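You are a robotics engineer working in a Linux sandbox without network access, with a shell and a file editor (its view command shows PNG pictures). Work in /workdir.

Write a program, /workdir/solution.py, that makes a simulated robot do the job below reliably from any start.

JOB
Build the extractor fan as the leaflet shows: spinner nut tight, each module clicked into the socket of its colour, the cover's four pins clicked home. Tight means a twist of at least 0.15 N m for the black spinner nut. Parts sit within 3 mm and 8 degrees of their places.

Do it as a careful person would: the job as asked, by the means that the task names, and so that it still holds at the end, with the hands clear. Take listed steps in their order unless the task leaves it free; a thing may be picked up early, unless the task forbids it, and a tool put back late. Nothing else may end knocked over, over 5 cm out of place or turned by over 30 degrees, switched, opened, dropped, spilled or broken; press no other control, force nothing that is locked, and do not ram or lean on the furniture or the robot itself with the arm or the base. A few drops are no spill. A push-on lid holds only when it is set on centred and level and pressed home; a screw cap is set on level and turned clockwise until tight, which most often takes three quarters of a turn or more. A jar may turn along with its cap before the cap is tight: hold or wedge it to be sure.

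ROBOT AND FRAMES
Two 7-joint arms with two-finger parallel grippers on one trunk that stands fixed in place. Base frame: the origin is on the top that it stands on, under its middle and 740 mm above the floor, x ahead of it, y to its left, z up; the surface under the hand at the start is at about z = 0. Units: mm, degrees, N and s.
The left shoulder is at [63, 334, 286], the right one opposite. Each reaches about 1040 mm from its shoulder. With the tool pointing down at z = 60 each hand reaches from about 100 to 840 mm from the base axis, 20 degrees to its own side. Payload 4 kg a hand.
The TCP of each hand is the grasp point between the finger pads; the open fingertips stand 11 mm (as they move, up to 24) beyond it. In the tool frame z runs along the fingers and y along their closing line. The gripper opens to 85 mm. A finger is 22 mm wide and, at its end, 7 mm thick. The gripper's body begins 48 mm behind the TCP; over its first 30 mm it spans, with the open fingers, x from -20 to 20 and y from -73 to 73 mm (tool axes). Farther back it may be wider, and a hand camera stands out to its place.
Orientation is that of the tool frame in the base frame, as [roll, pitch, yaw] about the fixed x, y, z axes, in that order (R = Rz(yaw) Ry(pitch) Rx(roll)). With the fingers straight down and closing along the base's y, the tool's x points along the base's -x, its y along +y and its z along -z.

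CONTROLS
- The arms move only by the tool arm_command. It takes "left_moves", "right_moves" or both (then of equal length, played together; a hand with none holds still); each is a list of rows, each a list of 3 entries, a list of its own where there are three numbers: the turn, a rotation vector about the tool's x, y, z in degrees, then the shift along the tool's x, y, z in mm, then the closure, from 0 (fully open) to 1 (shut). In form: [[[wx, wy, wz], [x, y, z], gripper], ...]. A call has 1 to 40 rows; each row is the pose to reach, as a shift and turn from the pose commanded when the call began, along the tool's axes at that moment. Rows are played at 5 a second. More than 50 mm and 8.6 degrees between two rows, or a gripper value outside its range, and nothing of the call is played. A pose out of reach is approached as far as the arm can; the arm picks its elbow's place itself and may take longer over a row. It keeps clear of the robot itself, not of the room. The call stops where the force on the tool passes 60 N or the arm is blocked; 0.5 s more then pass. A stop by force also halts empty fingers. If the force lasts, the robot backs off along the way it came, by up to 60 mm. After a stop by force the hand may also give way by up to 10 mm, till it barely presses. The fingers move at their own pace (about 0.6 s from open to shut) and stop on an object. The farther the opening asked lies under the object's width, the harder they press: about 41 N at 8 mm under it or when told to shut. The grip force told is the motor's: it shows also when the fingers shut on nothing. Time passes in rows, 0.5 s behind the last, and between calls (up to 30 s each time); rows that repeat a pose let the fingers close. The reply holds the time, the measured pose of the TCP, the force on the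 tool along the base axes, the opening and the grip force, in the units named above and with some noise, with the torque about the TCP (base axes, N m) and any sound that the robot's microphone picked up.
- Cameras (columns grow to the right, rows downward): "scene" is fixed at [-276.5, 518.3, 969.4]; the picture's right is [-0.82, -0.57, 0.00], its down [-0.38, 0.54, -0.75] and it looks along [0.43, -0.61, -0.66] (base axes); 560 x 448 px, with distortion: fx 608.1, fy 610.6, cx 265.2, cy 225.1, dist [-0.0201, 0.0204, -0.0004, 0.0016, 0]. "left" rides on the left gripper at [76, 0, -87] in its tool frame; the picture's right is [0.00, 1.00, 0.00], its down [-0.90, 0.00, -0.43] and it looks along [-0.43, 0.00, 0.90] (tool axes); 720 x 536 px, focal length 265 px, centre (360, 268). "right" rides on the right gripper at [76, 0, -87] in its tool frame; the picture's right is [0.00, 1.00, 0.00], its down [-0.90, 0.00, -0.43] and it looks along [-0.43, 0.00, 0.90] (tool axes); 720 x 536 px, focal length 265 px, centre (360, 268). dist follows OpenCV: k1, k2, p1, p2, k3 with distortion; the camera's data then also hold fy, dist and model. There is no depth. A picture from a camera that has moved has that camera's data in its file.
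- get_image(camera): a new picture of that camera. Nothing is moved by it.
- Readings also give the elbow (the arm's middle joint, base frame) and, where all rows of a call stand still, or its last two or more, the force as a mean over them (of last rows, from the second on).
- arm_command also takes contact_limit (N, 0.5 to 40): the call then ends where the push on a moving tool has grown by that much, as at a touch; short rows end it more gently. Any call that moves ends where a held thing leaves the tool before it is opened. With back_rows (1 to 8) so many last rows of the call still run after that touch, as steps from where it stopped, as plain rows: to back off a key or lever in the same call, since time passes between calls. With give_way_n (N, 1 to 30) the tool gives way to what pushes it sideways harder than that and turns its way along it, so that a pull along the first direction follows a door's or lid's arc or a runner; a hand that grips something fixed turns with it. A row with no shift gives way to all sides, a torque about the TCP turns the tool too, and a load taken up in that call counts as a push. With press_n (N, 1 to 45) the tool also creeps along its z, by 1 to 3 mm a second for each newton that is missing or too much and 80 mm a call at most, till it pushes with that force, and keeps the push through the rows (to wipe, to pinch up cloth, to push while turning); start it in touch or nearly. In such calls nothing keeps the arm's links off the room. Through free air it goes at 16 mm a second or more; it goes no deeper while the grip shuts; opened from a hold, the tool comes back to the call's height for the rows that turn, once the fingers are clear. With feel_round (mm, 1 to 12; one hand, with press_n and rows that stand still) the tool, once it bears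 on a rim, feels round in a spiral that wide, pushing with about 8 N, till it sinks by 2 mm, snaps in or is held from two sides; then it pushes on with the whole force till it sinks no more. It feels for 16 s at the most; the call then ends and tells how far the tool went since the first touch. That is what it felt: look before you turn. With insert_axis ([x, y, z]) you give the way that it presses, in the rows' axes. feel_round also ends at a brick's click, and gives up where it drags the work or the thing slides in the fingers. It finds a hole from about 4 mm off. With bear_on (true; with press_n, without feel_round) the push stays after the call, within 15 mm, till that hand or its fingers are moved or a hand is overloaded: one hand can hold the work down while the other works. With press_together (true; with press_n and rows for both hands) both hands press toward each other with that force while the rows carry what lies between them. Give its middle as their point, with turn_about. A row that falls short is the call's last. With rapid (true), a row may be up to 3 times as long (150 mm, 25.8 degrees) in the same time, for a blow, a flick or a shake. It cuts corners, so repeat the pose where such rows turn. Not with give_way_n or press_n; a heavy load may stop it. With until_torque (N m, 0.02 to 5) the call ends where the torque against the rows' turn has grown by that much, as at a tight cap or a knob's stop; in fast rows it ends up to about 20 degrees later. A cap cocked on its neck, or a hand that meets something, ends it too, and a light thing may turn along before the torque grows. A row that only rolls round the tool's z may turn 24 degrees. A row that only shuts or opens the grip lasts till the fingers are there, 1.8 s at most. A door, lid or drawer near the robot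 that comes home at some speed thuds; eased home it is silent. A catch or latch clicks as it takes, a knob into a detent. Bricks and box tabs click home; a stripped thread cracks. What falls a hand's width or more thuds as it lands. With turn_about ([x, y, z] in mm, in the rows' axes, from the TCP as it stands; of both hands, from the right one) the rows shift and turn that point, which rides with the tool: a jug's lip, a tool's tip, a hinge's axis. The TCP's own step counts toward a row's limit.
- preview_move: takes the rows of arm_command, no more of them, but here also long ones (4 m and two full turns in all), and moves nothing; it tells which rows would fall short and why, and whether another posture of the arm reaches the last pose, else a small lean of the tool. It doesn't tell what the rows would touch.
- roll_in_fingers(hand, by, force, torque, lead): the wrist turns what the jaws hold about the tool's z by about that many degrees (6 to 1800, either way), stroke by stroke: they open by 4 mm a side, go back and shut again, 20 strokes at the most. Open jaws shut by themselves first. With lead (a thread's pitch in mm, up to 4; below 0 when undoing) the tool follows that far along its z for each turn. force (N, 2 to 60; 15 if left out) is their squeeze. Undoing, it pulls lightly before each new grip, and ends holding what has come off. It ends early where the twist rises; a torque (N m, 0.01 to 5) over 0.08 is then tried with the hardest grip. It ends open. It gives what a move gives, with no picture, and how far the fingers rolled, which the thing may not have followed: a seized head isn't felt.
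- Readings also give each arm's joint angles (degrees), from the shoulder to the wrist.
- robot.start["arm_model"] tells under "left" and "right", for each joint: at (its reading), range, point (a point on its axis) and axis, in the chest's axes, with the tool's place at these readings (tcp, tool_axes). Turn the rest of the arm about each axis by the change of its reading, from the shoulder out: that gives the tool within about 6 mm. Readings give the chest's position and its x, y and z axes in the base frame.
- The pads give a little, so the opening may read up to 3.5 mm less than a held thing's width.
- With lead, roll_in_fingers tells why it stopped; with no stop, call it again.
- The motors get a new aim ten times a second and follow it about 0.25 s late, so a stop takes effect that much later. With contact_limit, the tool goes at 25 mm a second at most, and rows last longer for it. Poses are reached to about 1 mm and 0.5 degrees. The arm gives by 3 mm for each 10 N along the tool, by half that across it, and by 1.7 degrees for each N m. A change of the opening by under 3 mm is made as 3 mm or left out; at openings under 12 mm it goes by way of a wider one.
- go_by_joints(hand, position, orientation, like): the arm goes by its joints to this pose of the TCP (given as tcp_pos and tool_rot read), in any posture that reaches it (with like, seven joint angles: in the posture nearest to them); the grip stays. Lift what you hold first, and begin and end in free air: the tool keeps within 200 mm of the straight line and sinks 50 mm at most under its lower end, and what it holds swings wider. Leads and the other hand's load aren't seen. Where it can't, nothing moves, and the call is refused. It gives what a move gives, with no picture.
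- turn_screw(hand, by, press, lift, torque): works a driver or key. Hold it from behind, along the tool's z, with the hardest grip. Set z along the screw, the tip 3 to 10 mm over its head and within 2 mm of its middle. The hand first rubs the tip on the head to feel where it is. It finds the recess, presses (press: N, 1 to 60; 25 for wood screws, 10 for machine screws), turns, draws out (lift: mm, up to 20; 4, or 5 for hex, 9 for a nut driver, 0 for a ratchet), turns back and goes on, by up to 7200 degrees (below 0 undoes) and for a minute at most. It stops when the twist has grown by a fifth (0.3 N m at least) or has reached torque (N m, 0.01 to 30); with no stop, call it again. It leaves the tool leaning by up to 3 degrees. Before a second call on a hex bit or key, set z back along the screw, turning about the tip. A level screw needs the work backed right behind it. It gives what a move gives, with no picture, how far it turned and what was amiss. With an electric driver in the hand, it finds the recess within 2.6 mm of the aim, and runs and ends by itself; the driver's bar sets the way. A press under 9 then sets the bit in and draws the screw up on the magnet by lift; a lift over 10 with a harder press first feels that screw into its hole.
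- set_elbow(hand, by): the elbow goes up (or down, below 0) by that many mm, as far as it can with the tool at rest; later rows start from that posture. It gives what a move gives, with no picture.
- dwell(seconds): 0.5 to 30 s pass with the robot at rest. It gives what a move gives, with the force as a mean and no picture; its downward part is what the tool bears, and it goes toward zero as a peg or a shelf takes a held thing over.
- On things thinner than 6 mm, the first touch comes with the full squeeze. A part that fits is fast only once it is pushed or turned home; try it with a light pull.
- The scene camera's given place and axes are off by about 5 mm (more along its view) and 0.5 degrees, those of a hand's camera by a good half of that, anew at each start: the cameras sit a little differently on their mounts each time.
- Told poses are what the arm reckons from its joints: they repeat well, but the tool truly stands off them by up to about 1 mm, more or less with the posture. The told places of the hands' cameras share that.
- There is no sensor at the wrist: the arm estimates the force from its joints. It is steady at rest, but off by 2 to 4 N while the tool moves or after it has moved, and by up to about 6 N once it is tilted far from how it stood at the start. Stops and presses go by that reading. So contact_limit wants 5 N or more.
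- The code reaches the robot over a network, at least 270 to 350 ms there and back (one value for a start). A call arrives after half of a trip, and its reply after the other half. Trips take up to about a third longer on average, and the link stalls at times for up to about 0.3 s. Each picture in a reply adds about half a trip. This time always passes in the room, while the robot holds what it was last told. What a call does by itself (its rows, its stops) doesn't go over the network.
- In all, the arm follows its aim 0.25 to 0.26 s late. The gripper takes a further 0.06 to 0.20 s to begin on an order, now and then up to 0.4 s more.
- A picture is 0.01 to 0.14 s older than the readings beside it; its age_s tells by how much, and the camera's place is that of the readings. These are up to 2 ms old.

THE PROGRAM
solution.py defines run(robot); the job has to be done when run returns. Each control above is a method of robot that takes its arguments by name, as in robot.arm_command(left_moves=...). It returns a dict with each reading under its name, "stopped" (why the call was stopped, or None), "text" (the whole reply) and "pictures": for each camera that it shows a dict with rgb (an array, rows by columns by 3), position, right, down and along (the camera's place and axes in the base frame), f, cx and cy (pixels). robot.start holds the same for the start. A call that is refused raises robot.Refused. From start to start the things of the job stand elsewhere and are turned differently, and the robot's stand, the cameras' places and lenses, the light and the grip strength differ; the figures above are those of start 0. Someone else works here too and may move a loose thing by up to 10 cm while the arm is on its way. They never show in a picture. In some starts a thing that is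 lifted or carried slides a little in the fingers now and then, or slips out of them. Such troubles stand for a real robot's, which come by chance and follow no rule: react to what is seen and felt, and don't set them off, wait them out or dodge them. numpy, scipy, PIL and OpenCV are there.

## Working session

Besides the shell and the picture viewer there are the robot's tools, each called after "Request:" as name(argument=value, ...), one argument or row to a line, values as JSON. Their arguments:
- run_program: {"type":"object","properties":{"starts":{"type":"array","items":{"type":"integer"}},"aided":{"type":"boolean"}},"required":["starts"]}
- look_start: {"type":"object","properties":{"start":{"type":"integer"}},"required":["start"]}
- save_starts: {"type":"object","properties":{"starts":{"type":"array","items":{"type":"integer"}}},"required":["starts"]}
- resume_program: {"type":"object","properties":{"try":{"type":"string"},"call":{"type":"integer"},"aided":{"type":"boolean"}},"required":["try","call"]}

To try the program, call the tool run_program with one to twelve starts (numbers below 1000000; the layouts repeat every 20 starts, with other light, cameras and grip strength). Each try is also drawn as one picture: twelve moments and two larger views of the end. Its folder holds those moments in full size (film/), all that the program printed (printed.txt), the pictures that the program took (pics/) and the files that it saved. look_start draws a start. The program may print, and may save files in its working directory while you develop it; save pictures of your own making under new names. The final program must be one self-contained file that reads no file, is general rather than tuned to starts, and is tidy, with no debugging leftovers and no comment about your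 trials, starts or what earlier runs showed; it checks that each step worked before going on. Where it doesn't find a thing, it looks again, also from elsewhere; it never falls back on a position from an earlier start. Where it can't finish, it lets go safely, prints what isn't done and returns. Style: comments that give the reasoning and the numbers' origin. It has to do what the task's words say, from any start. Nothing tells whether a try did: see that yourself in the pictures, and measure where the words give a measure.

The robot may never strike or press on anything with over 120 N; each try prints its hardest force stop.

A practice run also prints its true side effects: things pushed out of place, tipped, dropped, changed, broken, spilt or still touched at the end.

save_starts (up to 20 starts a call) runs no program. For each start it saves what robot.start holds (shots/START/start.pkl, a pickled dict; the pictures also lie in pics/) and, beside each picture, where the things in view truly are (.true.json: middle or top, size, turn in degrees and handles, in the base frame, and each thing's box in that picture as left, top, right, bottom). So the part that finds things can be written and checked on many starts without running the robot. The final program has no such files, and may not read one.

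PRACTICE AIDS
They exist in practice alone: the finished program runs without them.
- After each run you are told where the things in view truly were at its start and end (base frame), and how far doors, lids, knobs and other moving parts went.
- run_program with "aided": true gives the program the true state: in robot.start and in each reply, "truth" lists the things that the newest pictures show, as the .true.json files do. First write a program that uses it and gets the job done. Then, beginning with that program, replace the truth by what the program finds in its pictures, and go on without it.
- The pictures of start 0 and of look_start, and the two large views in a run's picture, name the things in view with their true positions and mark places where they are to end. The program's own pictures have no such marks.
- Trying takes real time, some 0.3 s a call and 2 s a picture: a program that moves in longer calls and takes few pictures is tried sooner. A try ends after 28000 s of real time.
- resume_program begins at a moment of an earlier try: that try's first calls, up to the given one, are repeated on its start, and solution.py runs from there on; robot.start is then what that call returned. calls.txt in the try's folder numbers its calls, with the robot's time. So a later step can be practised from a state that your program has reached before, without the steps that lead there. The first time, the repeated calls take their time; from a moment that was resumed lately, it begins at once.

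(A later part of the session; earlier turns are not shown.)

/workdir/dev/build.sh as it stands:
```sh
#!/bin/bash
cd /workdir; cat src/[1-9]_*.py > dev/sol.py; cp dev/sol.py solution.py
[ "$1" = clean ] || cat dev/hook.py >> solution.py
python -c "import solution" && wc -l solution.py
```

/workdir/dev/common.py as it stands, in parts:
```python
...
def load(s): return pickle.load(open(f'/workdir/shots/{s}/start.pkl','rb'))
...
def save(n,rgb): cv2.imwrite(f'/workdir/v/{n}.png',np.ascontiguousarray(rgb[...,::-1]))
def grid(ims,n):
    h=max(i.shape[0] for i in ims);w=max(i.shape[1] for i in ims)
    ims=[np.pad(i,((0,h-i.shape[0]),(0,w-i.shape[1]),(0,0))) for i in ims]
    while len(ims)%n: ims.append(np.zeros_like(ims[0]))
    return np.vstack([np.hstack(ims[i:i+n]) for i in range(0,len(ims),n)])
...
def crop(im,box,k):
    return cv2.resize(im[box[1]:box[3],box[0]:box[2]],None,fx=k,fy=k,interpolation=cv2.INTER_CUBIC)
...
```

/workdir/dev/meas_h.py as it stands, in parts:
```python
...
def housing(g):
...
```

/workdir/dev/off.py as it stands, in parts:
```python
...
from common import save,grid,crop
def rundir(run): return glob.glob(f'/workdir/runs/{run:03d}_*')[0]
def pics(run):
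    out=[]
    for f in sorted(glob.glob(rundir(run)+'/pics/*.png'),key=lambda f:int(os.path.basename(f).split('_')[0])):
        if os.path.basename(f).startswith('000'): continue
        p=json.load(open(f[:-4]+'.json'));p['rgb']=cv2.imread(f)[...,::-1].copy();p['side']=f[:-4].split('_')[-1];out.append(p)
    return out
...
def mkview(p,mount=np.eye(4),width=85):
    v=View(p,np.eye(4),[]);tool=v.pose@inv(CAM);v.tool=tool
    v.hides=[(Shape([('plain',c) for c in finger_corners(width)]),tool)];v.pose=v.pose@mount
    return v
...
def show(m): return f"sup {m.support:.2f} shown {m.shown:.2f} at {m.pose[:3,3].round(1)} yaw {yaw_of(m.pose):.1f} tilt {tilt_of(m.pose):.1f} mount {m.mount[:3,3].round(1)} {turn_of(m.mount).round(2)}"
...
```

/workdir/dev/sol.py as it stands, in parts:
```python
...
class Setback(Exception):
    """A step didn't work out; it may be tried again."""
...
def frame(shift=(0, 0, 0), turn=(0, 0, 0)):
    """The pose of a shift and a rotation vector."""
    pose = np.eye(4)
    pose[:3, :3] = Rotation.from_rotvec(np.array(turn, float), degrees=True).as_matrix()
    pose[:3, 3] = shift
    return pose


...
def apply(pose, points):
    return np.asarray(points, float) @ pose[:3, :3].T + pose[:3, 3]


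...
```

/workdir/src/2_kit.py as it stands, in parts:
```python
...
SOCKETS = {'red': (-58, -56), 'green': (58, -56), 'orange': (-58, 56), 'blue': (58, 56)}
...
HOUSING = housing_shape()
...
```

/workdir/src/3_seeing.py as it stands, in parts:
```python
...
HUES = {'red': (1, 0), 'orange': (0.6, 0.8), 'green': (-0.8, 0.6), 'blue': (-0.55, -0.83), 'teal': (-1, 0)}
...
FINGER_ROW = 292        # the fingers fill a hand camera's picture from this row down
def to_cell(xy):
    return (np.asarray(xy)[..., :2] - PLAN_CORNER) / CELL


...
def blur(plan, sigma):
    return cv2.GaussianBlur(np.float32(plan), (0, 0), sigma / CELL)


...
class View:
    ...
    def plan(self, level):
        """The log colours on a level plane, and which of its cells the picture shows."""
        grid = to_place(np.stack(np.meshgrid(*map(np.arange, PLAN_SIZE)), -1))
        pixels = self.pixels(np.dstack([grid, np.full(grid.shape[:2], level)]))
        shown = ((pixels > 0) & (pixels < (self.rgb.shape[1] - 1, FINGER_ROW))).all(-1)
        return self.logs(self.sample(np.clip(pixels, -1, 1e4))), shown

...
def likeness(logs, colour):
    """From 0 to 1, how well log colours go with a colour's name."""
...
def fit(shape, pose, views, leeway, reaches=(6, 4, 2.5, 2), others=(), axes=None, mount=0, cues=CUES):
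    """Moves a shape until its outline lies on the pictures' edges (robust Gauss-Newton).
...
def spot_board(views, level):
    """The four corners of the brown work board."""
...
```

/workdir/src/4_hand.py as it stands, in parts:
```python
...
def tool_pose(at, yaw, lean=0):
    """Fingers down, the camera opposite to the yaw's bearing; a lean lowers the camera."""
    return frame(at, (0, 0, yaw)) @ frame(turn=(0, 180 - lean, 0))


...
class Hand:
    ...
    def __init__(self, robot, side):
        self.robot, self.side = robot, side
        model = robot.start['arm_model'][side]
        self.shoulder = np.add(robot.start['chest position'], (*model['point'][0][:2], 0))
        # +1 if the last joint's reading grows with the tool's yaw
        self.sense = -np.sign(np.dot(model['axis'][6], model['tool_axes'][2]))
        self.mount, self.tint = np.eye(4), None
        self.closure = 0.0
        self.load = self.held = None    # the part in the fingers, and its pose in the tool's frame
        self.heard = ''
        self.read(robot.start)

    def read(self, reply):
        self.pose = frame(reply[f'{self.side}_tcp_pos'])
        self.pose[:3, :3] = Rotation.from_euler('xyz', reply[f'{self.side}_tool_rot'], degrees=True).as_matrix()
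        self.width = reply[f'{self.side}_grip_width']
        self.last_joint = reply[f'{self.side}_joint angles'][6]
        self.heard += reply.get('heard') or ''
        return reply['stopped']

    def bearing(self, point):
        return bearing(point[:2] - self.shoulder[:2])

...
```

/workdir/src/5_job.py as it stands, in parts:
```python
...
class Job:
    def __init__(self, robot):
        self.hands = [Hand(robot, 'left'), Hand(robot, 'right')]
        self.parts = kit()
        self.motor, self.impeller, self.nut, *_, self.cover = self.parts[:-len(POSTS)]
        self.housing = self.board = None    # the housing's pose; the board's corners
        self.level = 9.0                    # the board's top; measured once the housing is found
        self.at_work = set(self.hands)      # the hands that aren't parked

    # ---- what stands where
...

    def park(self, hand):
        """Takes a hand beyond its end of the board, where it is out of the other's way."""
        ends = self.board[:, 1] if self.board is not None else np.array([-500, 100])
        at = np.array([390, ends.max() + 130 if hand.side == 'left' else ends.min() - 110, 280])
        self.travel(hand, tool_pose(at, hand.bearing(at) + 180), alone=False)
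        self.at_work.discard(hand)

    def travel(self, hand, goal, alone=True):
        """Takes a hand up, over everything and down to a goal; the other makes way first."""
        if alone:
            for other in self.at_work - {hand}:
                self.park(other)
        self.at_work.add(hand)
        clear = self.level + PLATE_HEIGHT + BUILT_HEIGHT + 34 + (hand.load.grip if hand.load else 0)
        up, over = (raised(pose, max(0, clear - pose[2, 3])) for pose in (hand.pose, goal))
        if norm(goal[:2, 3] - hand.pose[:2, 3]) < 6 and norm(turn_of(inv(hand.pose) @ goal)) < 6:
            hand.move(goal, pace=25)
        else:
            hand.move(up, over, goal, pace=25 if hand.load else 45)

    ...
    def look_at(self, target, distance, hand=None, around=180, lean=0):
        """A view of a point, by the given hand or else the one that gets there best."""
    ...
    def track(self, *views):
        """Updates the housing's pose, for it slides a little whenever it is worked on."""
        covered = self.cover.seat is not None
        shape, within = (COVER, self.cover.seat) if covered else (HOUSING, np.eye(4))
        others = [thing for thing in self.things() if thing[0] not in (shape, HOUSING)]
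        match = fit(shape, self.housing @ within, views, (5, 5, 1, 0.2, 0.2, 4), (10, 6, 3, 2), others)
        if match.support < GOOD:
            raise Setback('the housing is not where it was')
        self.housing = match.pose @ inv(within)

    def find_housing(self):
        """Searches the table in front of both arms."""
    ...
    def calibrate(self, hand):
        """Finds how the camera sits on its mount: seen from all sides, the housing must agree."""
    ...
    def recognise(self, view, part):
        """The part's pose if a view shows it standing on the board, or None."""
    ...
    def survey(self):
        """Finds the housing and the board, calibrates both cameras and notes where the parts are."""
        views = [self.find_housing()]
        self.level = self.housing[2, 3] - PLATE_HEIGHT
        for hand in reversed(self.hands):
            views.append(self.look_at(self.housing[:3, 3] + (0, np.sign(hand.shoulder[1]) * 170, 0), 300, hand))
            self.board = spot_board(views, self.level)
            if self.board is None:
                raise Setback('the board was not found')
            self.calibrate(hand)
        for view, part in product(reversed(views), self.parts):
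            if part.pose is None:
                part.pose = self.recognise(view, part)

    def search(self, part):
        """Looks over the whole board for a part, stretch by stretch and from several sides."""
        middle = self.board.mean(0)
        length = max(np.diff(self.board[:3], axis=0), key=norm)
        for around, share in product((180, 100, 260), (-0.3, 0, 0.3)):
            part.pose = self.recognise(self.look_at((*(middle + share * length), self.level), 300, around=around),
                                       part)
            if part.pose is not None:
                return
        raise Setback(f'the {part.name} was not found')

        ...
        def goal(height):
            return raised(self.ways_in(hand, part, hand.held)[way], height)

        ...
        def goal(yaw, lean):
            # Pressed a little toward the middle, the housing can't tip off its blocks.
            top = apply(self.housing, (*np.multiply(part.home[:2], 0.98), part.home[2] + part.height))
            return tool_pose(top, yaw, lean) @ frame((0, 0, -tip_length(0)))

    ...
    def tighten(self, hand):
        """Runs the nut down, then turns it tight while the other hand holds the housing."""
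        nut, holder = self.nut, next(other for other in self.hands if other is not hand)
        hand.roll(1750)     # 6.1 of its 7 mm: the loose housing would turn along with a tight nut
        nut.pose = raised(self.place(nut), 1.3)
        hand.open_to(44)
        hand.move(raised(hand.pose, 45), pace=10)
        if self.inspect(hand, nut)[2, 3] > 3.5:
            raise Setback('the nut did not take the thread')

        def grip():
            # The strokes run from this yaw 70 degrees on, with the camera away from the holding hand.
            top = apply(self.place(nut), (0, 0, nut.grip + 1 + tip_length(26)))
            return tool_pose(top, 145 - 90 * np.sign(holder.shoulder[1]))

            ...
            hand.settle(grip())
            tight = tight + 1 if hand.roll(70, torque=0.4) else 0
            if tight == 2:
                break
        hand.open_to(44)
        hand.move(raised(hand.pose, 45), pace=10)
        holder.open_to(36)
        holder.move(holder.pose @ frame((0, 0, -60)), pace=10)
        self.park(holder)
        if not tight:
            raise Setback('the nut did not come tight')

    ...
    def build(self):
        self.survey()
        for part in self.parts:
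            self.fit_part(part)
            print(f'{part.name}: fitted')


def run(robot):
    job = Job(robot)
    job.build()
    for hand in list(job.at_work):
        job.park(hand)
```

View /workdir/v/m.png

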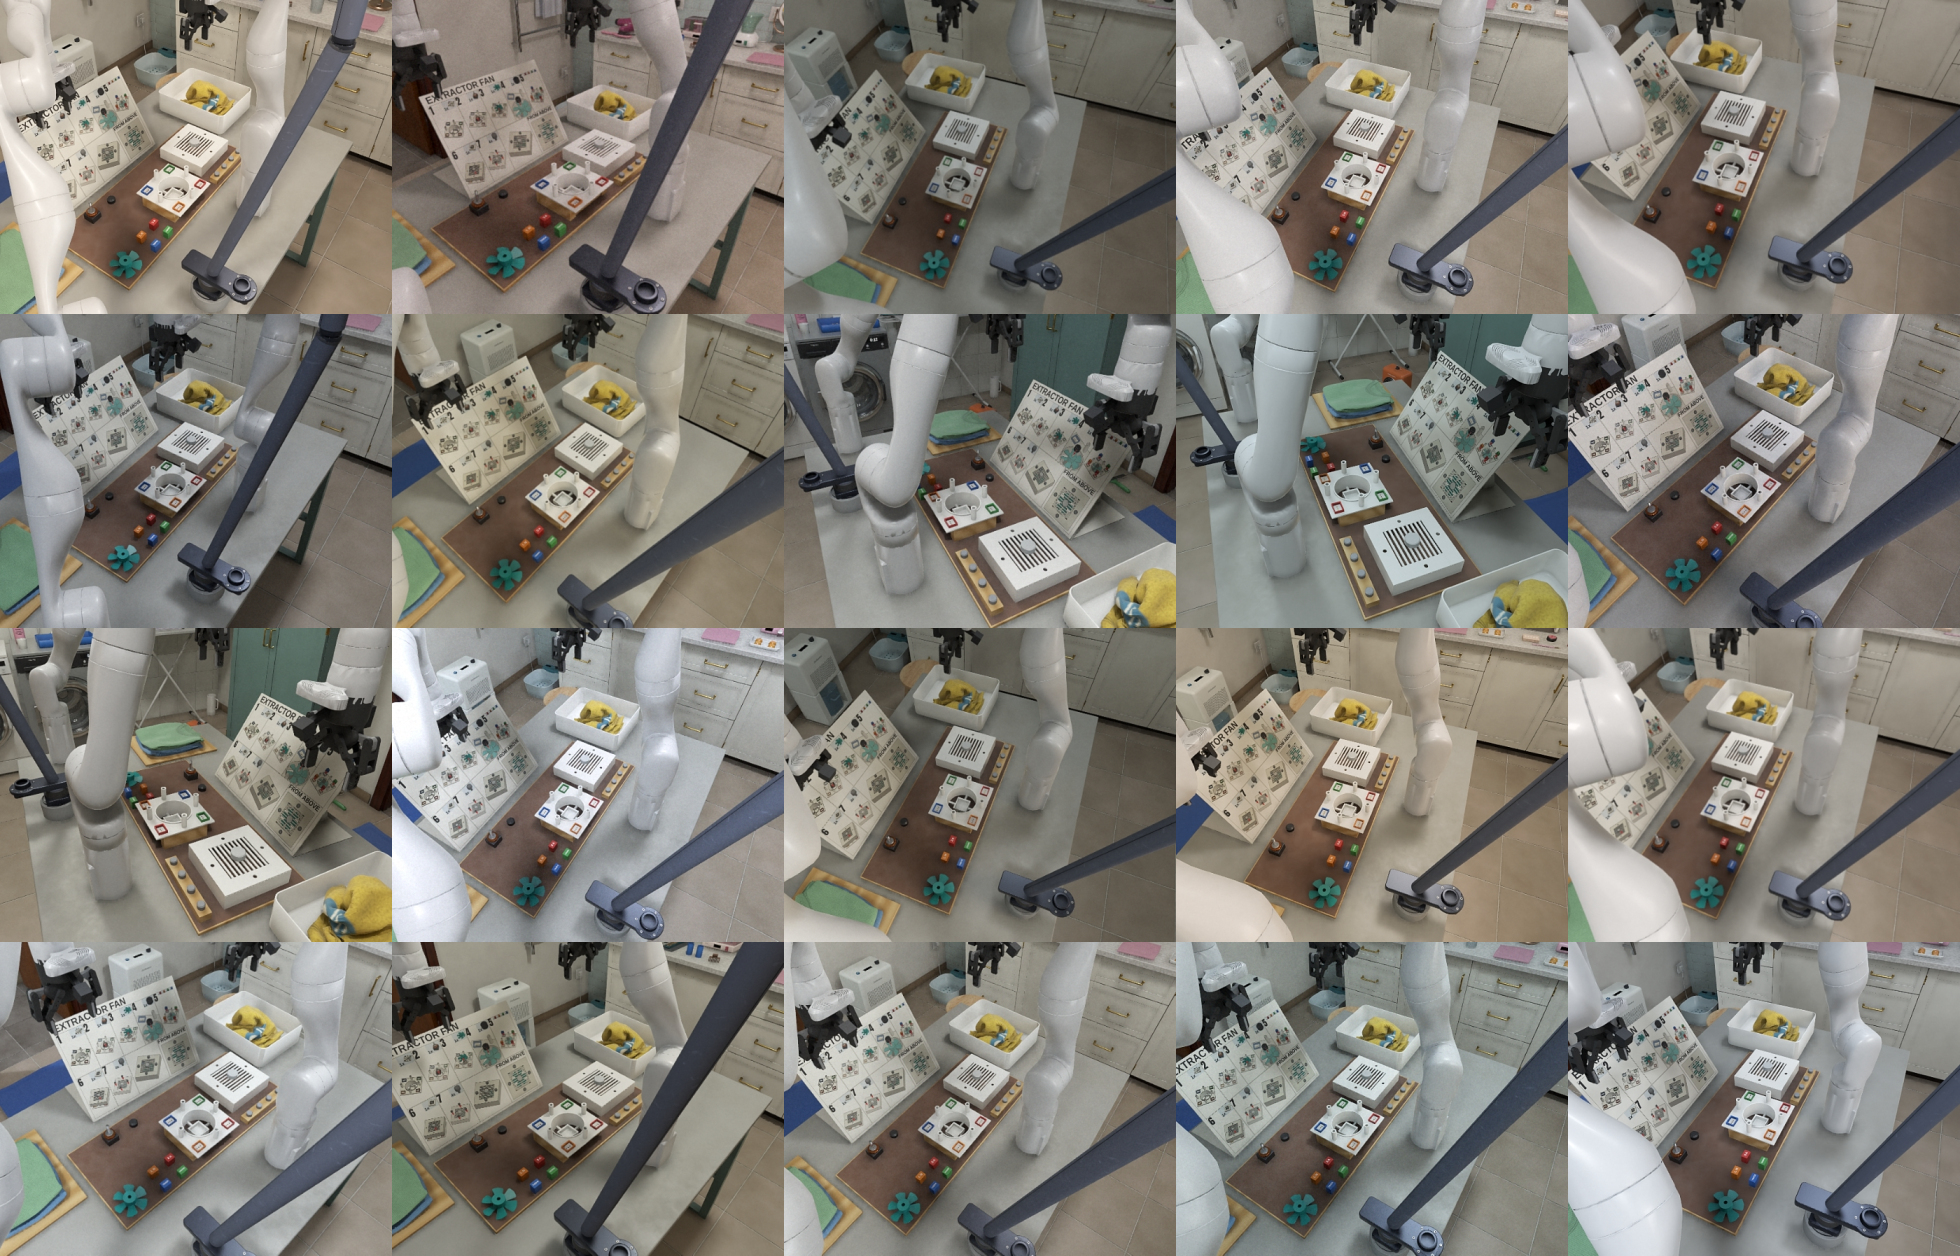

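```bash
cd /workdir; python - <<'EOF'
p='src/5_job.py';s=open(p).read()
a=s.index("    def park(self");b=s.index("        clear = self.level")
s=s[:a]+'''    def make_way(self, hand, point):
        """Takes a hand off to its own side of a point; the robot doesn't keep the two hands apart."""
        if hand.outward * (hand.pose[1, 3] - point[1]) < 330:
            y = np.clip(point[1] + hand.outward * 410, hand.shoulder[1] - 500, hand.shoulder[1] + 500)
            at = np.array([390, y, 280])
            self.travel(hand, tool_pose(at, hand.bearing(at) + 180), alone=False)

    def other(self, hand):
        return self.hands[hand is self.hands[0]]

    def travel(self, hand, goal, alone=True):
        """Takes a hand up, over everything and down to a goal; the other makes way first."""
        if alone:
            self.make_way(self.other(hand), goal[:3, 3])
'''+s[b:]
s=s.replace("        self.at_work = set(self.hands)      # the hands that aren't parked\n","")
a=s.index("        views = [self.find_housing()]");b=s.index("    def search")
s=s[:a]+'''        self.find_housing()
        views = []
        for hand in self.hands:
            self.calibrate(hand)
            views.append(self.look_at(self.housing[:3, 3] + (0, hand.outward * 190, 0), 300, hand))
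        self.board = spot_board(views, self.level)
        if self.board is None:
            raise Setback('the board was not found')
        for view, part in product(views, self.parts):
            if part.pose is None:
                part.pose = self.recognise(view, part)

'''+s[b:]
s=s.replace("                    self.housing = match.pose\n                    return view","                    self.housing = match.pose\n                    return")
s=s.replace("np.sign(hand.shoulder[1])","hand.outward").replace("np.sign(holder.shoulder[1])","holder.outward")
s=s.replace("next(other for other in self.hands if other is not hand)","self.other(hand)")
s=s.replace("        self.park(holder)\n","        self.make_way(holder, self.housing[:3, 3])\n")
s=s.replace("    for hand in list(job.at_work):\n        job.park(hand)","    for hand in job.hands:\n        job.make_way(hand, job.housing[:3, 3])")
open(p,'w').write(s)
p='src/4_hand.py';s=open(p).read()
s=s.replace("        # +1 if the last joint","        self.outward = np.sign(self.shoulder[1])\n        # +1 if the last joint")
open(p,'w').write(s)
EOF
dev/build.sh
```

```text
1064 solution.py
```

Request:
run_program(
  starts=[22,23],
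)

```text
start 22: the program ran to its end; ended at 33 s after 15 calls; force stops 0; side effects: none; picture: runs/014_start22/film.png
truly, at the start (base frame, mm): fan motor middle [415.0, -10.0, 42.0], turned -90.0 degrees; fan impeller middle [227.0, 60.0, 21.0], turned -90.0 degrees; louvred fan cover middle [331.0, -420.0, 38.0], turned -90.0 degrees; black spinner nut middle [415.0, -90.0, 17.0], turned -90.0 degrees; blue timer module middle [195.0, -28.0, 22.0], turned -90.0 degrees; green humidity module middle [195.0, -84.0, 22.0], turned -90.0 degrees; orange terminal module middle [245.0, -28.0, 22.0], turned -90.0 degrees; red fuse module middle [245.0, -84.0, 22.0], turned -90.0 degrees; grey push pin middle [201.0, -355.0, 25.0], turned -90.0 degrees; grey push pin middle [201.0, -400.0, 25.0], turned -90.0 degrees; grey push pin middle [201.0, -445.0, 25.0], turned -90.0 degrees; grey push pin middle [201.0, -490.0, 25.0], turned -90.0 degrees; extractor fan leaflet middle [574.0, -193.0, 133.0], turned -89.0 degrees; yellow t-shirt middle [492.0, -659.0, 39.0], its own corners (two of the hem, then the upper outer ends) [[489.0, -740.0, 6.0], [470.0, -664.0, 5.0], [590.0, -640.0, 5.0], [421.0, -721.0, 7.0]], the middle of its top edge [543.0, -565.0, 6.0], 17% lying open; shallow washing basket middle [502.0, -667.0, 43.0], turned -89.0 degrees; folded green t-shirt middle [456.0, 265.0, 40.0], turned -89.0 degrees
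truly, at the end (base frame, mm): fan motor middle [415.0, -10.0, 42.0], turned -90.0 degrees; fan impeller middle [227.0, 60.0, 21.0], turned -90.0 degrees; louvred fan cover middle [331.0, -420.0, 38.0], turned -90.0 degrees; black spinner nut middle [415.0, -90.0, 17.0], turned -90.0 degrees; blue timer module middle [195.0, -28.0, 22.0], turned -90.0 degrees; green humidity module middle [195.0, -84.0, 22.0], turned -90.0 degrees; orange terminal module middle [245.0, -28.0, 22.0], turned -90.0 degrees; red fuse module middle [245.0, -84.0, 22.0], turned -90.0 degrees; grey push pin middle [201.0, -355.0, 25.0], turned -90.0 degrees; grey push pin middle [201.0, -400.0, 25.0], turned -90.0 degrees; grey push pin middle [201.0, -445.0, 25.0], turned -90.0 degrees; grey push pin middle [201.0, -490.0, 25.0], turned -90.0 degrees; folded green t-shirt middle [456.0, 265.0, 40.0], turned -89.0 degrees; fan housing middle [265.0, -210.0, 49.0], turned -90.0 degrees; folded blue t-shirt middle [454.0, 257.0, 19.0], turned -91.0 degrees; linen board middle [455.0, 258.0, 5.0], turned -90.0 degrees
#1 4.4 l move<travel<look_at [294.0, -188.0, 308.5] y114 w85.1 F[0.3, 0.4, -0.5] q[70, 37, 10, 53, -6, 90, 4]  
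#3 8.0 l move<travel<look_at [291.0, 109.9, 306.5] y136 w85.1 F[0.4, 0.6, -0.1] q[58, 2, 16, 105, -1, 73, 1]  
#5 13.5 r move<travel<look_at [294.8, -449.2, 311.2] y146 w85.1 F[0.2, -1.4, 1.2] q[-3, -6, 22, 112, 3, 75, -11]  
#6 15.0 r move<travel<look_at [287.7, -443.8, 308.0] y153 w85.1 F[0.2, -1.5, 0.6] q[-2, -8, 22, 113, 3, 74, -4]  
#8 18.0 l move<travel<make_way [390.4, 218.6, 280.5] y161 w85.1 F[-0.7, 0.5, -0.5] q[46, 8, 32, 104, -4, 69, 6]  
#9 20.7 r move<travel<look_at [289.4, -190.2, 308.1] y139 w85.1 F[-0.7, -2.2, 0.3] q[14, -4, -16, 110, -1, 74, -70]  
#11 24.3 r move<travel<make_way [390.1, -299.0, 279.4] y-174 w85.1 F[-1.9, 0.6, -0.3] q[2, 6, -3, 106, 0, 69, 0]  
#12 28.1 l move<travel<look_at [305.7, 111.6, 308.0] y66 w85.1 F[0.4, 1.1, -0.5] q[54, 3, 13, 103, 0, 73, 73]  
#14 32.8 r move<travel<look_at [301.0, -435.9, 308.1] y84 w85.1 F[0.6, 1.3, 0.5] q[-12, -6, 10, 112, 1, 74, -74]  
Traceback (most recent call last):
  File "solution.py", line 1058, in run
    try: _run(r)
         ~~~~^^^
  File "solution.py", line 1020, in run
    job.build()
    ~~~~~~~~~^^
  File "solution.py", line 1012, in build
    self.survey()
    ~~~~~~~~~~~^^
  File "solution.py", line 752, in survey
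    self.find_housing()
    ~~~~~~~~~~~~~~~~~^^
  File "solution.py", line 722, in find_housing
    raise Setback('the housing was not found')
<run_path>.Setback: the housing was not found

real 31 cpu 1

start 23: the program ran to its end; ended at 37 s after 16 calls; force stops 0; side effects: none; picture: runs/014_start23/film.png
truly, at the start (base frame, mm): fan motor middle [415.0, -10.0, 42.0], turned -90.0 degrees; fan impeller middle [227.0, 60.0, 21.0], turned -90.0 degrees; louvred fan cover middle [331.0, -420.0, 38.0], turned -90.0 degrees; black spinner nut middle [415.0, -90.0, 17.0], turned -90.0 degrees; blue timer module middle [195.0, -28.0, 22.0], turned -90.0 degrees; green humidity module middle [195.0, -84.0, 22.0], turned -90.0 degrees; orange terminal module middle [245.0, -28.0, 22.0], turned -90.0 degrees; red fuse module middle [245.0, -84.0, 22.0], turned -90.0 degrees; grey push pin middle [201.0, -355.0, 25.0], turned -90.0 degrees; grey push pin middle [201.0, -400.0, 25.0], turned -90.0 degrees; grey push pin middle [201.0, -445.0, 25.0], turned -90.0 degrees; extractor fan leaflet middle [579.0, -131.0, 133.0], turned -88.0 degrees; yellow t-shirt middle [414.0, -656.0, 39.0], its own corners (two of the hem, then the upper outer ends) [[410.0, -737.0, 6.0], [391.0, -661.0, 5.0], [512.0, -639.0, 5.0], [341.0, -717.0, 7.0]], the middle of its top edge [466.0, -563.0, 6.0], 17% lying open; shallow washing basket middle [424.0, -665.0, 43.0], turned -90.0 degrees; fan housing middle [265.0, -210.0, 49.0], turned -90.0 degrees; brown work board middle [315.0, -210.0, 25.0], turned -90.0 degrees
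truly, at the end (base frame, mm): fan motor middle [415.0, -10.0, 42.0], turned -90.0 degrees; fan impeller middle [227.0, 60.0, 21.0], turned -90.0 degrees; louvred fan cover middle [331.0, -420.0, 38.0], turned -90.0 degrees; black spinner nut middle [415.0, -90.0, 17.0], turned -90.0 degrees; blue timer module middle [195.0, -28.0, 22.0], turned -90.0 degrees; green humidity module middle [195.0, -84.0, 22.0], turned -90.0 degrees; orange terminal module middle [245.0, -28.0, 22.0], turned -90.0 degrees; red fuse module middle [245.0, -84.0, 22.0], turned -90.0 degrees; grey push pin middle [201.0, -355.0, 25.0], turned -90.0 degrees; grey push pin middle [201.0, -400.0, 25.0], turned -90.0 degrees; grey push pin middle [201.0, -445.0, 25.0], turned -90.0 degrees; grey push pin middle [201.0, -490.0, 25.0], turned -90.0 degrees; folded green t-shirt middle [456.0, 265.0, 40.0], turned -89.0 degrees; fan housing middle [265.0, -210.0, 49.0], turned -90.0 degrees; folded blue t-shirt middle [454.0, 257.0, 19.0], turned -91.0 degrees; yellow t-shirt middle [414.0, -656.0, 39.0], its own corners (two of the hem, then the upper outer ends) [[410.0, -737.0, 6.0], [391.0, -661.0, 5.0], [512.0, -639.0, 5.0], [341.0, -717.0, 7.0]], the middle of its top edge [466.0, -563.0, 6.0], 17% lying open
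#1 4.8 r move<travel<make_way [389.6, -598.0, 279.4] y141 w85.1 F[-0.6, -1.5, 1.2] q[-19, 18, 28, 92, -9, 72, 9]  
#2 5.9 r move<travel<make_way [389.7, -597.8, 279.6] y141 w85.1 F[-0.6, -1.5, 1.2] q[-19, 18, 28, 92, -9, 72, 9]  
#3 10.5 l move<travel<look_at [294.7, -187.7, 308.1] y114 w85.1 F[0.0, 0.2, 0.6] q[65, 37, -2, 53, 1, 90, 0]  
#5 14.2 l move<travel<look_at [288.9, 109.3, 307.2] y136 w85.1 F[0.2, -0.1, 0.1] q[48, 2, 4, 104, 0, 73, 0]  
#7 17.6 r move<travel<look_at [287.8, -444.4, 307.9] y154 w85.1 F[-1.8, -0.9, 0.6] q[-6, -8, 18, 113, 3, 74, -3]  
#9 20.6 l move<travel<make_way [390.4, 219.0, 280.1] y161 w85.1 F[-2.0, -0.7, 0.4] q[33, 7, 16, 104, -2, 69, 3]  
#10 23.4 r move<travel<look_at [289.9, -190.3, 309.7] y139 w85.1 F[-0.2, 1.0, -0.4] q[10, -4, -19, 110, -2, 74, -70]  
   fit find_housing HOUSING n11 sup 0.33 shown 1.00 at [ 242. -209.   55.] yaw 0.4 tilt 0.0 moved [-10.  -3.   2.]
#12 27.0 r move<travel<make_way [390.2, -298.8, 279.7] y-175 w85.1 F[0.0, -0.6, -0.8] q[-1, 6, -6, 106, 1, 68, 0]  
#13 30.9 l move<travel<look_at [305.5, 111.3, 308.0] y66 w85.1 F[1.3, 1.0, 0.0] q[40, 4, -2, 103, 0, 74, 72]  
#15 35.8 r move<travel<look_at [301.4, -436.4, 307.9] y84 w85.1 F[-0.6, -1.3, 0.9] q[-16, -5, 8, 111, 1, 74, -74]  
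Traceback (most recent call last):
  File "solution.py", line 1058, in run
    try: _run(r)
         ~~~~^^^
  File "solution.py", line 1020, in run
    job.build()
    ~~~~~~~~~^^
  File "solution.py", line 1012, in build
    self.survey()
    ~~~~~~~~~~~^^
  File "solution.py", line 752, in survey
    self.find_housing()
    ~~~~~~~~~~~~~~~~~^^
  File "solution.py", line 722, in find_housing
    raise Setback('the housing was not found')
<run_path>.Setback: the housing was not found

real 32 cpu 1
```

```bash
cd /workdir/dev; cat >> off.py <<'EOF'
def log(run,start=None):
    d=glob.glob(f'/workdir/runs/{run:03d}_start{start if start is not None else "*"}')[0]
    L=pickle.load(open(d+'/x_log.pkl','rb'))
    fs=[f for f in sorted(glob.glob(d+'/pics/*.png'),key=lambda f:int(os.path.basename(f).split('_')[0])) if not os.path.basename(f).startswith('000')]
    k=0
    for m,kw,rep in L[1:]:
        for c,p in rep['pictures'].items():
            assert fs[k].endswith(c+'.png'),(fs[k],c)
            p['file']=fs[k];k+=1
    return L
def pic(L,n):
    (c,p),=L[n][2]['pictures'].items()
    return {**p,'rgb':cv2.imread(p['file'])[...,::-1].copy(),'side':c}
def view_at(L,n,mount=np.eye(4),tint=None):
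    p=pic(L,n);c=p['side']
    rep=next(r for _,_,r in L[n::-1] if c+'_tcp_pos' in r)
    v=mkview(p,mount,rep[c+'_grip_width'])
    if tint is not None: v.tint=tint
    return v
class Done(BaseException): pass
class Replay:
    replay=True
    class Refused(Exception): pass
    def __init__(s,L,stop=None): s.L=L;s.n=0;s.start=L[0][2];s.stop=stop or len(L)-1
    def __getattr__(s,k):
        def f(**kw):
            s.n+=1
            if s.n>s.stop: raise Done()
            m,kw0,rep=s.L[s.n]
            if m!=k: print('DIVERGED at',s.n,m,k);raise Done()
            if rep['pictures']: p=pic(s.L,s.n);rep={**rep,'pictures':{p['side']:p}}
            return rep
        return f
def job_at(L,stop=None):
    j=Job(Replay(L,stop))
    try: j.build()
    except Done: pass
    except Setback as e: print('setback',e)
    return j
EOF
cat > t4.py <<'EOF'
from off import *
ims=[]
for st,n in ((22,2),(22,10),(23,4),(23,11)):
    L=log(14,st);j=job_at(L);v=view_at(L,n);v.tint=[h for h in j.hands if h.side==pic(L,n)['side']][0].tint
    print(st,n,v.tint)
    logs,shown=v.plan(57)
    H=frame((265,-210,53));m=fit(HOUSING,H,[v],(8,8,4,.3,.3,5),(8,5,3,2));print(show(m))
    for c,at in SOCKETS.items():
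        pl=blur(likeness(logs,c)*shown,9);cell=to_cell(apply(m.pose,(*at,0))).astype(int)
        w=logs[cell[1]-9:cell[1]+10,cell[0]-8:cell[0]+9].reshape(-1,3);ch=np.c_[w[:,0]-w[:,1],w[:,1]-w[:,2]]
        print('  ',c,pl[cell[1],cell[0]].round(3),ch[np.argsort(-ch@HUES[c])[10]].round(2))
    ims.append(crop(np.uint8(v.rgb),(200,60,520,300),2))
save('m',grid(ims,2))
EOF
python t4.py
```

```text
Traceback (most recent call last):
  File "/workdir/dev/t4.py", line 4, in <module>
    L=log(14,st);j=job_at(L);v=view_at(L,n);v.tint=[h for h in j.hands if h.side==pic(L,n)['side']][0].tint
  File "/workdir/dev/off.py", line 59, in log
    L=pickle.load(open(d+'/x_log.pkl','rb'))
                  ~~~~^^^^^^^^^^^^^^^^^^^^^
FileNotFoundError: [Errno 2] No such file or directory: '/workdir/runs/014_start22/x_log.pkl'
```

View /workdir/v/m.png

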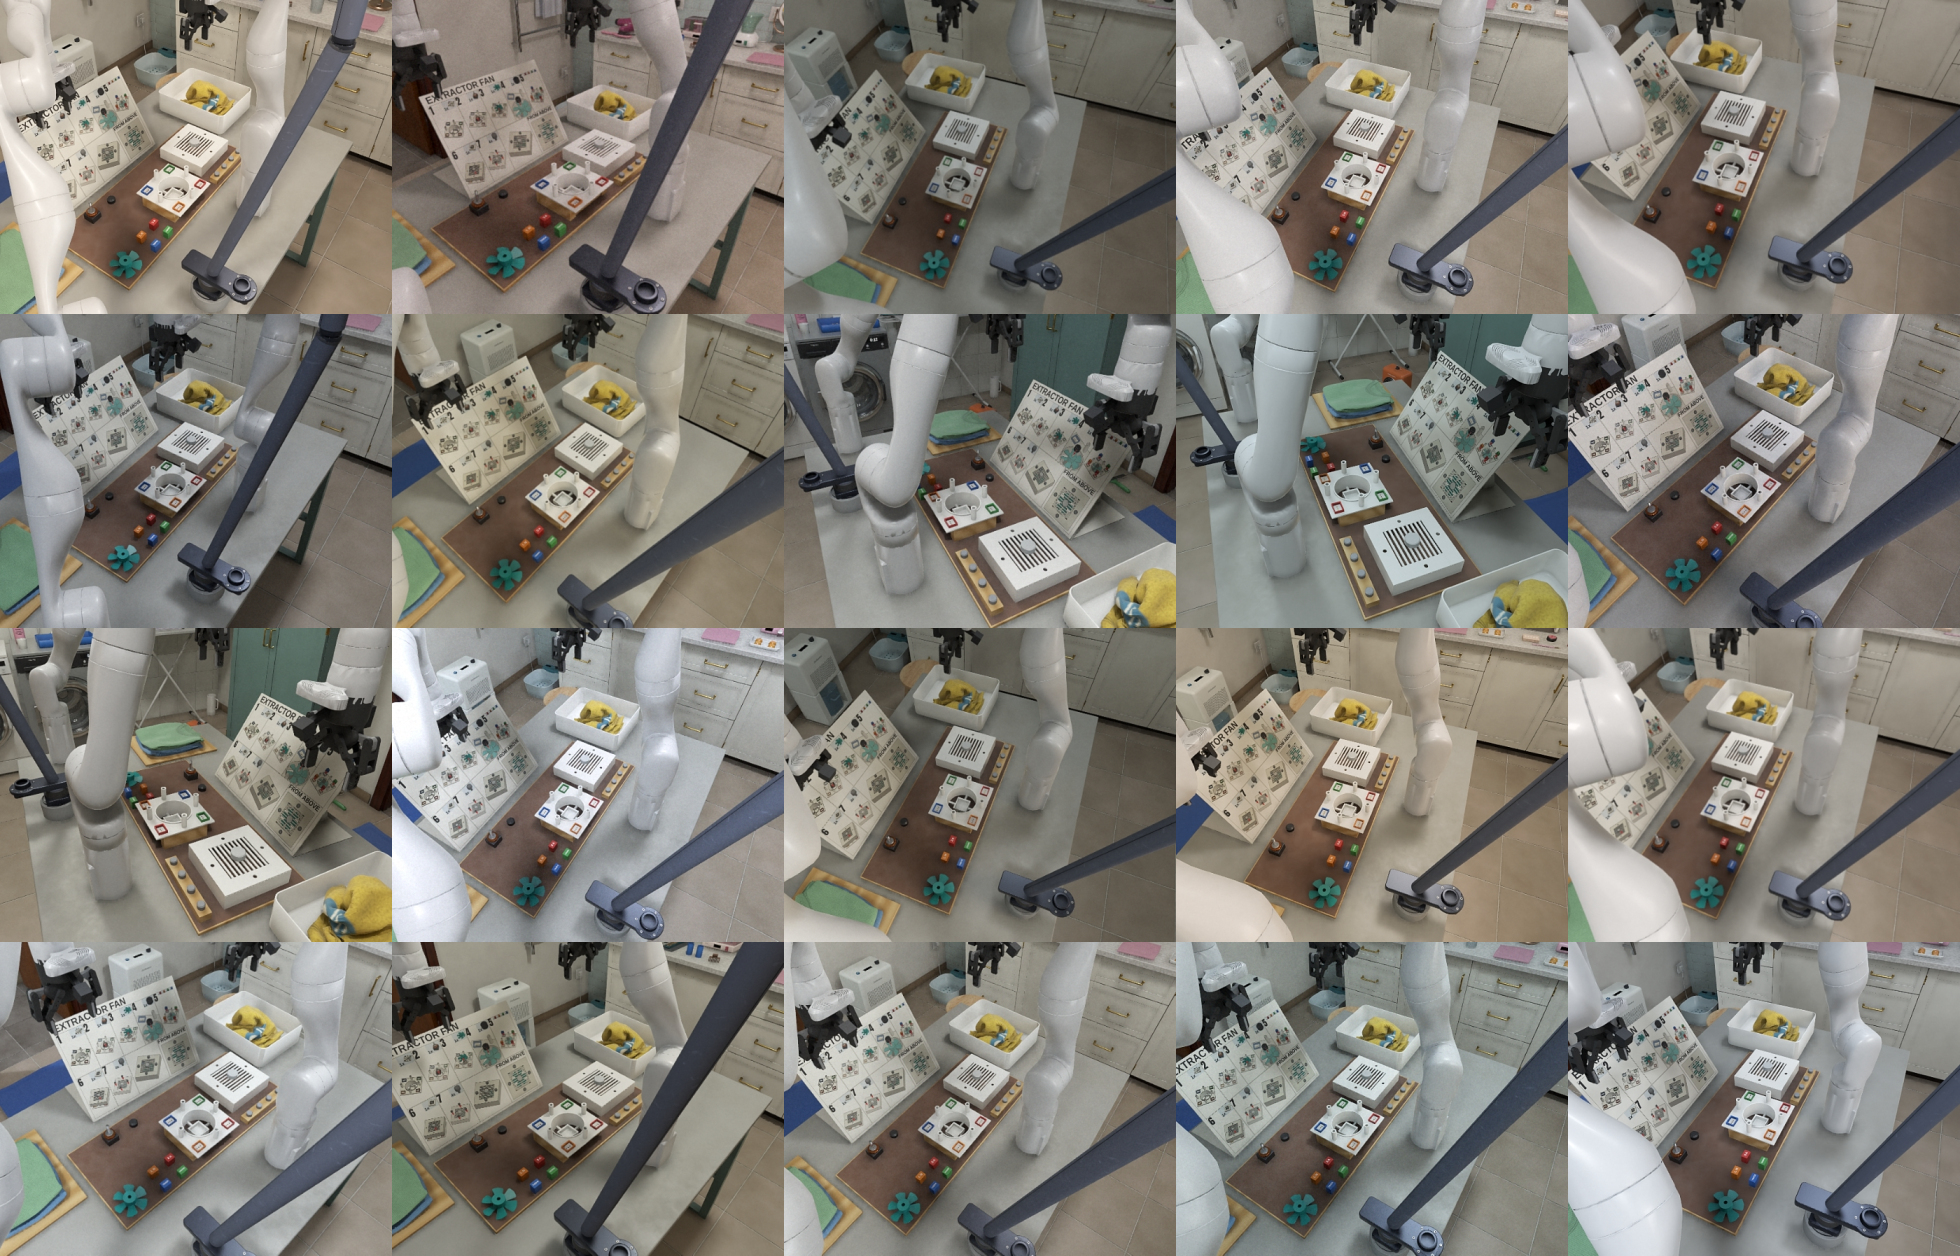

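```bash
cd /workdir; ls -la runs/014_start22 runs/014_start22/pics | cut -c24-; tail -12 solution.py; grep -n "pickle\|open(" dev/base.py | head; ls /workdir/pics | head
```

```text
nt    4096 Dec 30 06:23 .
nt    4096 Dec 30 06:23 ..
nt     305 Jan  1  1970 calls.txt
nt    4096 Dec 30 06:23 film
nt 1295301 Jan  1  1970 film.png
nt    4096 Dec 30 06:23 pics
nt    1531 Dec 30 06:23 printed.txt
nt   52103 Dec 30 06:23 solution.py



t   4096 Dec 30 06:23 .
t   4096 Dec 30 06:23 ..
t    191 Jan  1  1970 000_left.json
t 606581 Jan  1  1970 000_left.png
t    193 Jan  1  1970 000_right.json
t 507519 Jan  1  1970 000_right.png
t    274 Jan  1  1970 000_scene.json
t 360964 Jan  1  1970 000_scene.png
t    198 Jan  1  1970 002_left.json
t 622377 Jan  1  1970 002_left.png
t    193 Jan  1  1970 005_left.json
t 605730 Jan  1  1970 005_left.png
t    198 Jan  1  1970 009_right.json
t 522879 Jan  1  1970 009_right.png
t    200 Jan  1  1970 013_right.json
t 539094 Jan  1  1970 013_right.png
t    194 Jan  1  1970 017_left.json
t 602757 Jan  1  1970 017_left.png
t    192 Jan  1  1970 019_right.json
t 507429 Jan  1  1970 019_right.png
    if r is not None: print(f"   recognised {part.name} n{len(_LOG)-1} at {r[:3,3].round(1)} yaw {yaw_of(r):.1f} tilt {tilt_of(r):.0f}")
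    return r
Job.recognise=_recognise
def run(robot):
    t=_t.time();r=_Rec(robot)
    try: _run(r)
    except Exception: print(_tb.format_exc()[-900:])
    finally:
        for k,kw,rep in _LOG:
            pass
        if not hasattr(robot,'replay'): _pk.dump([(k,kw,{**rep,'pictures':{c:{a:b for a,b in p.items() if a!='rgb'} for c,p in rep['pictures'].items()}}) for k,kw,rep in _LOG],open('x_log.pkl','wb'))
        print('real',round(_t.time()-t),'cpu',round(_t.process_time()))
1:import numpy as np, cv2, pickle, time
38:        pickle.dump(pic,open(f'x_{name}.pkl','wb'))
```

```bash
cd /workdir/dev; sed -i "s/if not hasattr(robot,'replay'): _pk.dump/_pk.dump/; /for k,kw,rep in _LOG:$/,+1d" hook.py; tail -7 hook.py
python - <<'EOF'
s=open('off.py').read()
s=s.replace("def rundir(run): return glob.glob(f'/workdir/runs/{run:03d}_*')[0]\ndef pics(run):","def rundir(run,st='*'): return glob.glob(f'/workdir/runs/{run:03d}_start{st}')[0]\ndef pics(run,st='*'):").replace("rundir(run)+","rundir(run,st)+")
s+='''
def tint_of(v):
    logs=np.log(v.rgb[:FINGER_ROW].reshape(-1,3)+12);logs=logs[logs.max(1)<np.log(260)]
    b=logs[logs.mean(1)>np.median(logs.mean(1))];return np.median(b-b.mean(1,keepdims=True),axis=0)
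'''
open('off.py','w').write(s)
EOF
cat > t4.py <<'EOF'
from off import *
ims=[]
for st,n in ((22,0),(22,3),(23,0),(23,3)):
    v=mkview(pics(14,st)[n]);v.tint=tint_of(v)
    print(st,n,v.tint)
    logs,shown=v.plan(57)
    H=frame((265,-210,53));m=fit(HOUSING,H,[v],(8,8,4,.3,.3,5),(8,5,3,2));print(show(m))
    for c,at in SOCKETS.items():
        pl=blur(likeness(logs,c)*shown,9);cell=to_cell(apply(m.pose,(*at,0))).astype(int)
        w=logs[cell[1]-9:cell[1]+10,cell[0]-8:cell[0]+9].reshape(-1,3);ch=np.c_[w[:,0]-w[:,1],w[:,1]-w[:,2]]
        print('  ',c,pl[cell[1],cell[0]].round(3),ch[np.argsort(-ch@HUES[c])[10]].round(2))
    ims.append(crop(np.uint8(v.rgb),(200,60,520,300),2))
save('m',grid(ims,2))
EOF
python t4.py
```

```text
def run(robot):
    t=_t.time();r=_Rec(robot)
    try: _run(r)
    except Exception: print(_tb.format_exc()[-900:])
    finally:
        _pk.dump([(k,kw,{**rep,'pictures':{c:{a:b for a,b in p.items() if a!='rgb'} for c,p in rep['pictures'].items()}}) for k,kw,rep in _LOG],open('x_log.pkl','wb'))
        print('real',round(_t.time()-t),'cpu',round(_t.process_time()))
22 0 [ 0.00177574  0.00537109 -0.00599384]
sup 1.00 shown 1.00 at [ 264.6 -207.    49.9] yaw 0.1 tilt 0.1 mount [ 0.  0. -0.] [ 0. -0. -0.]
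   red 0.129 [ 0.5  -0.04]
   green 0.035 [-0.23  0.16]
   orange 0.0 [0.34 0.22]
   blue 0.038 [-0.2 -0.3]
22 3 [-0.08325768  0.02005768  0.06611919]
sup 0.99 shown 1.00 at [ 264.2 -206.9   51.7] yaw -0.1 tilt 0.1 mount [ 0. -0. -0.] [ 0. -0. -0.]
   red 0.087 [ 0.42 -0.07]
   green 0.018 [-0.22  0.12]
   orange 0.0 [0.33 0.16]
   blue 0.049 [-0.19 -0.34]
23 0 [ 0.02844906  0.01593018 -0.04396248]
sup 1.00 shown 1.00 at [ 264.2 -212.    54.8] yaw 0.0 tilt 0.1 mount [-0. -0.  0.] [-0. -0. -0.]
   red 0.172 [0.65 0.02]
   green 0.078 [-0.33  0.28]
   orange 0.007 [0.42 0.31]
   blue 0.053 [-0.19 -0.36]
23 3 [ 0.00224686  0.01933336 -0.02275896]
sup 1.00 shown 1.00 at [ 263.4 -208.9   54.6] yaw 0.4 tilt 0.1 mount [-0. -0.  0.] [-0.  0.  0.]
   red 0.237 [0.71 0.02]
   green 0.141 [-0.36  0.29]
   orange 0.062 [0.5  0.45]
   blue 0.126 [-0.32 -0.46]
```

View /workdir/v/m.png

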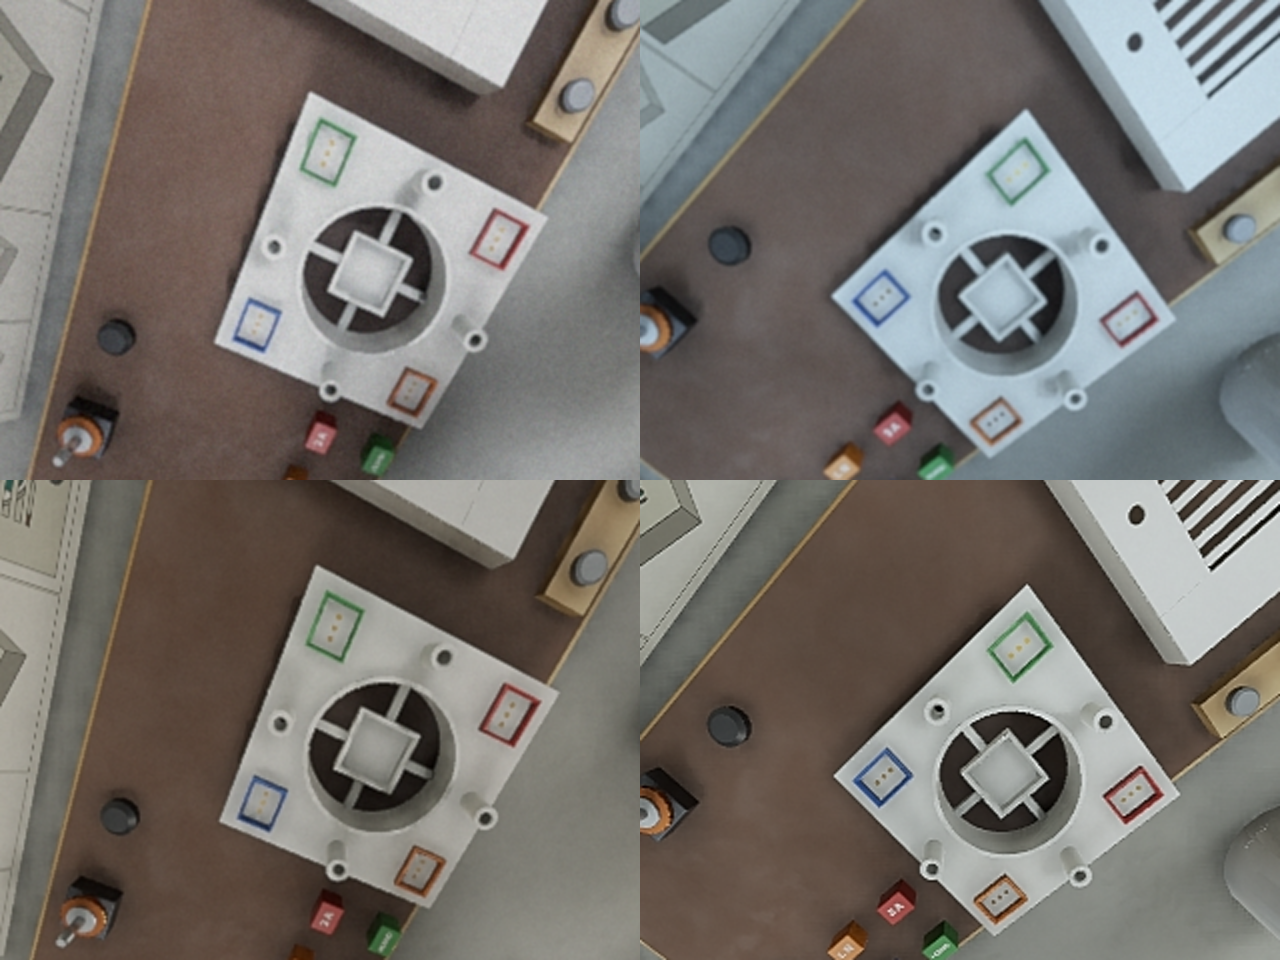

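Request:
save_starts(
  starts=[100,101,102,103,104,105,106,107,108,109,110,111,112,113,114,115,116,117,118,119],
)

```text
shots/100: start.pkl, pics/000_scene.true.json, pics/000_right.true.json, pics/000_left.true.json
shots/101: start.pkl, pics/000_scene.true.json, pics/000_right.true.json, pics/000_left.true.json
shots/102: start.pkl, pics/000_scene.true.json, pics/000_right.true.json, pics/000_left.true.json
shots/103: start.pkl, pics/000_scene.true.json, pics/000_right.true.json, pics/000_left.true.json
shots/104: start.pkl, pics/000_scene.true.json, pics/000_right.true.json, pics/000_left.true.json
shots/105: start.pkl, pics/000_scene.true.json, pics/000_right.true.json, pics/000_left.true.json
shots/106: start.pkl, pics/000_scene.true.json, pics/000_right.true.json, pics/000_left.true.json
shots/107: start.pkl, pics/000_scene.true.json, pics/000_right.true.json, pics/000_left.true.json
shots/108: start.pkl, pics/000_scene.true.json, pics/000_right.true.json, pics/000_left.true.json
shots/109: start.pkl, pics/000_scene.true.json, pics/000_right.true.json, pics/000_left.true.json
shots/110: start.pkl, pics/000_scene.true.json, pics/000_right.true.json, pics/000_left.true.json
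shots/111: start.pkl, pics/000_scene.true.json, pics/000_right.true.json, pics/000_left.true.json
shots/112: start.pkl, pics/000_scene.true.json, pics/000_right.true.json, pics/000_left.true.json
shots/113: start.pkl, pics/000_scene.true.json, pics/000_right.true.json, pics/000_left.true.json
shots/114: start.pkl, pics/000_scene.true.json, pics/000_right.true.json, pics/000_left.true.json
shots/115: start.pkl, pics/000_scene.true.json, pics/000_right.true.json, pics/000_left.true.json
shots/116: start.pkl, pics/000_scene.true.json, pics/000_right.true.json, pics/000_left.true.json
shots/117: start.pkl, pics/000_scene.true.json, pics/000_right.true.json, pics/000_left.true.json
shots/118: start.pkl, pics/000_scene.true.json, pics/000_right.true.json, pics/000_left.true.json
shots/119: start.pkl, pics/000_scene.true.json, pics/000_right.true.json, pics/000_left.true.json
```

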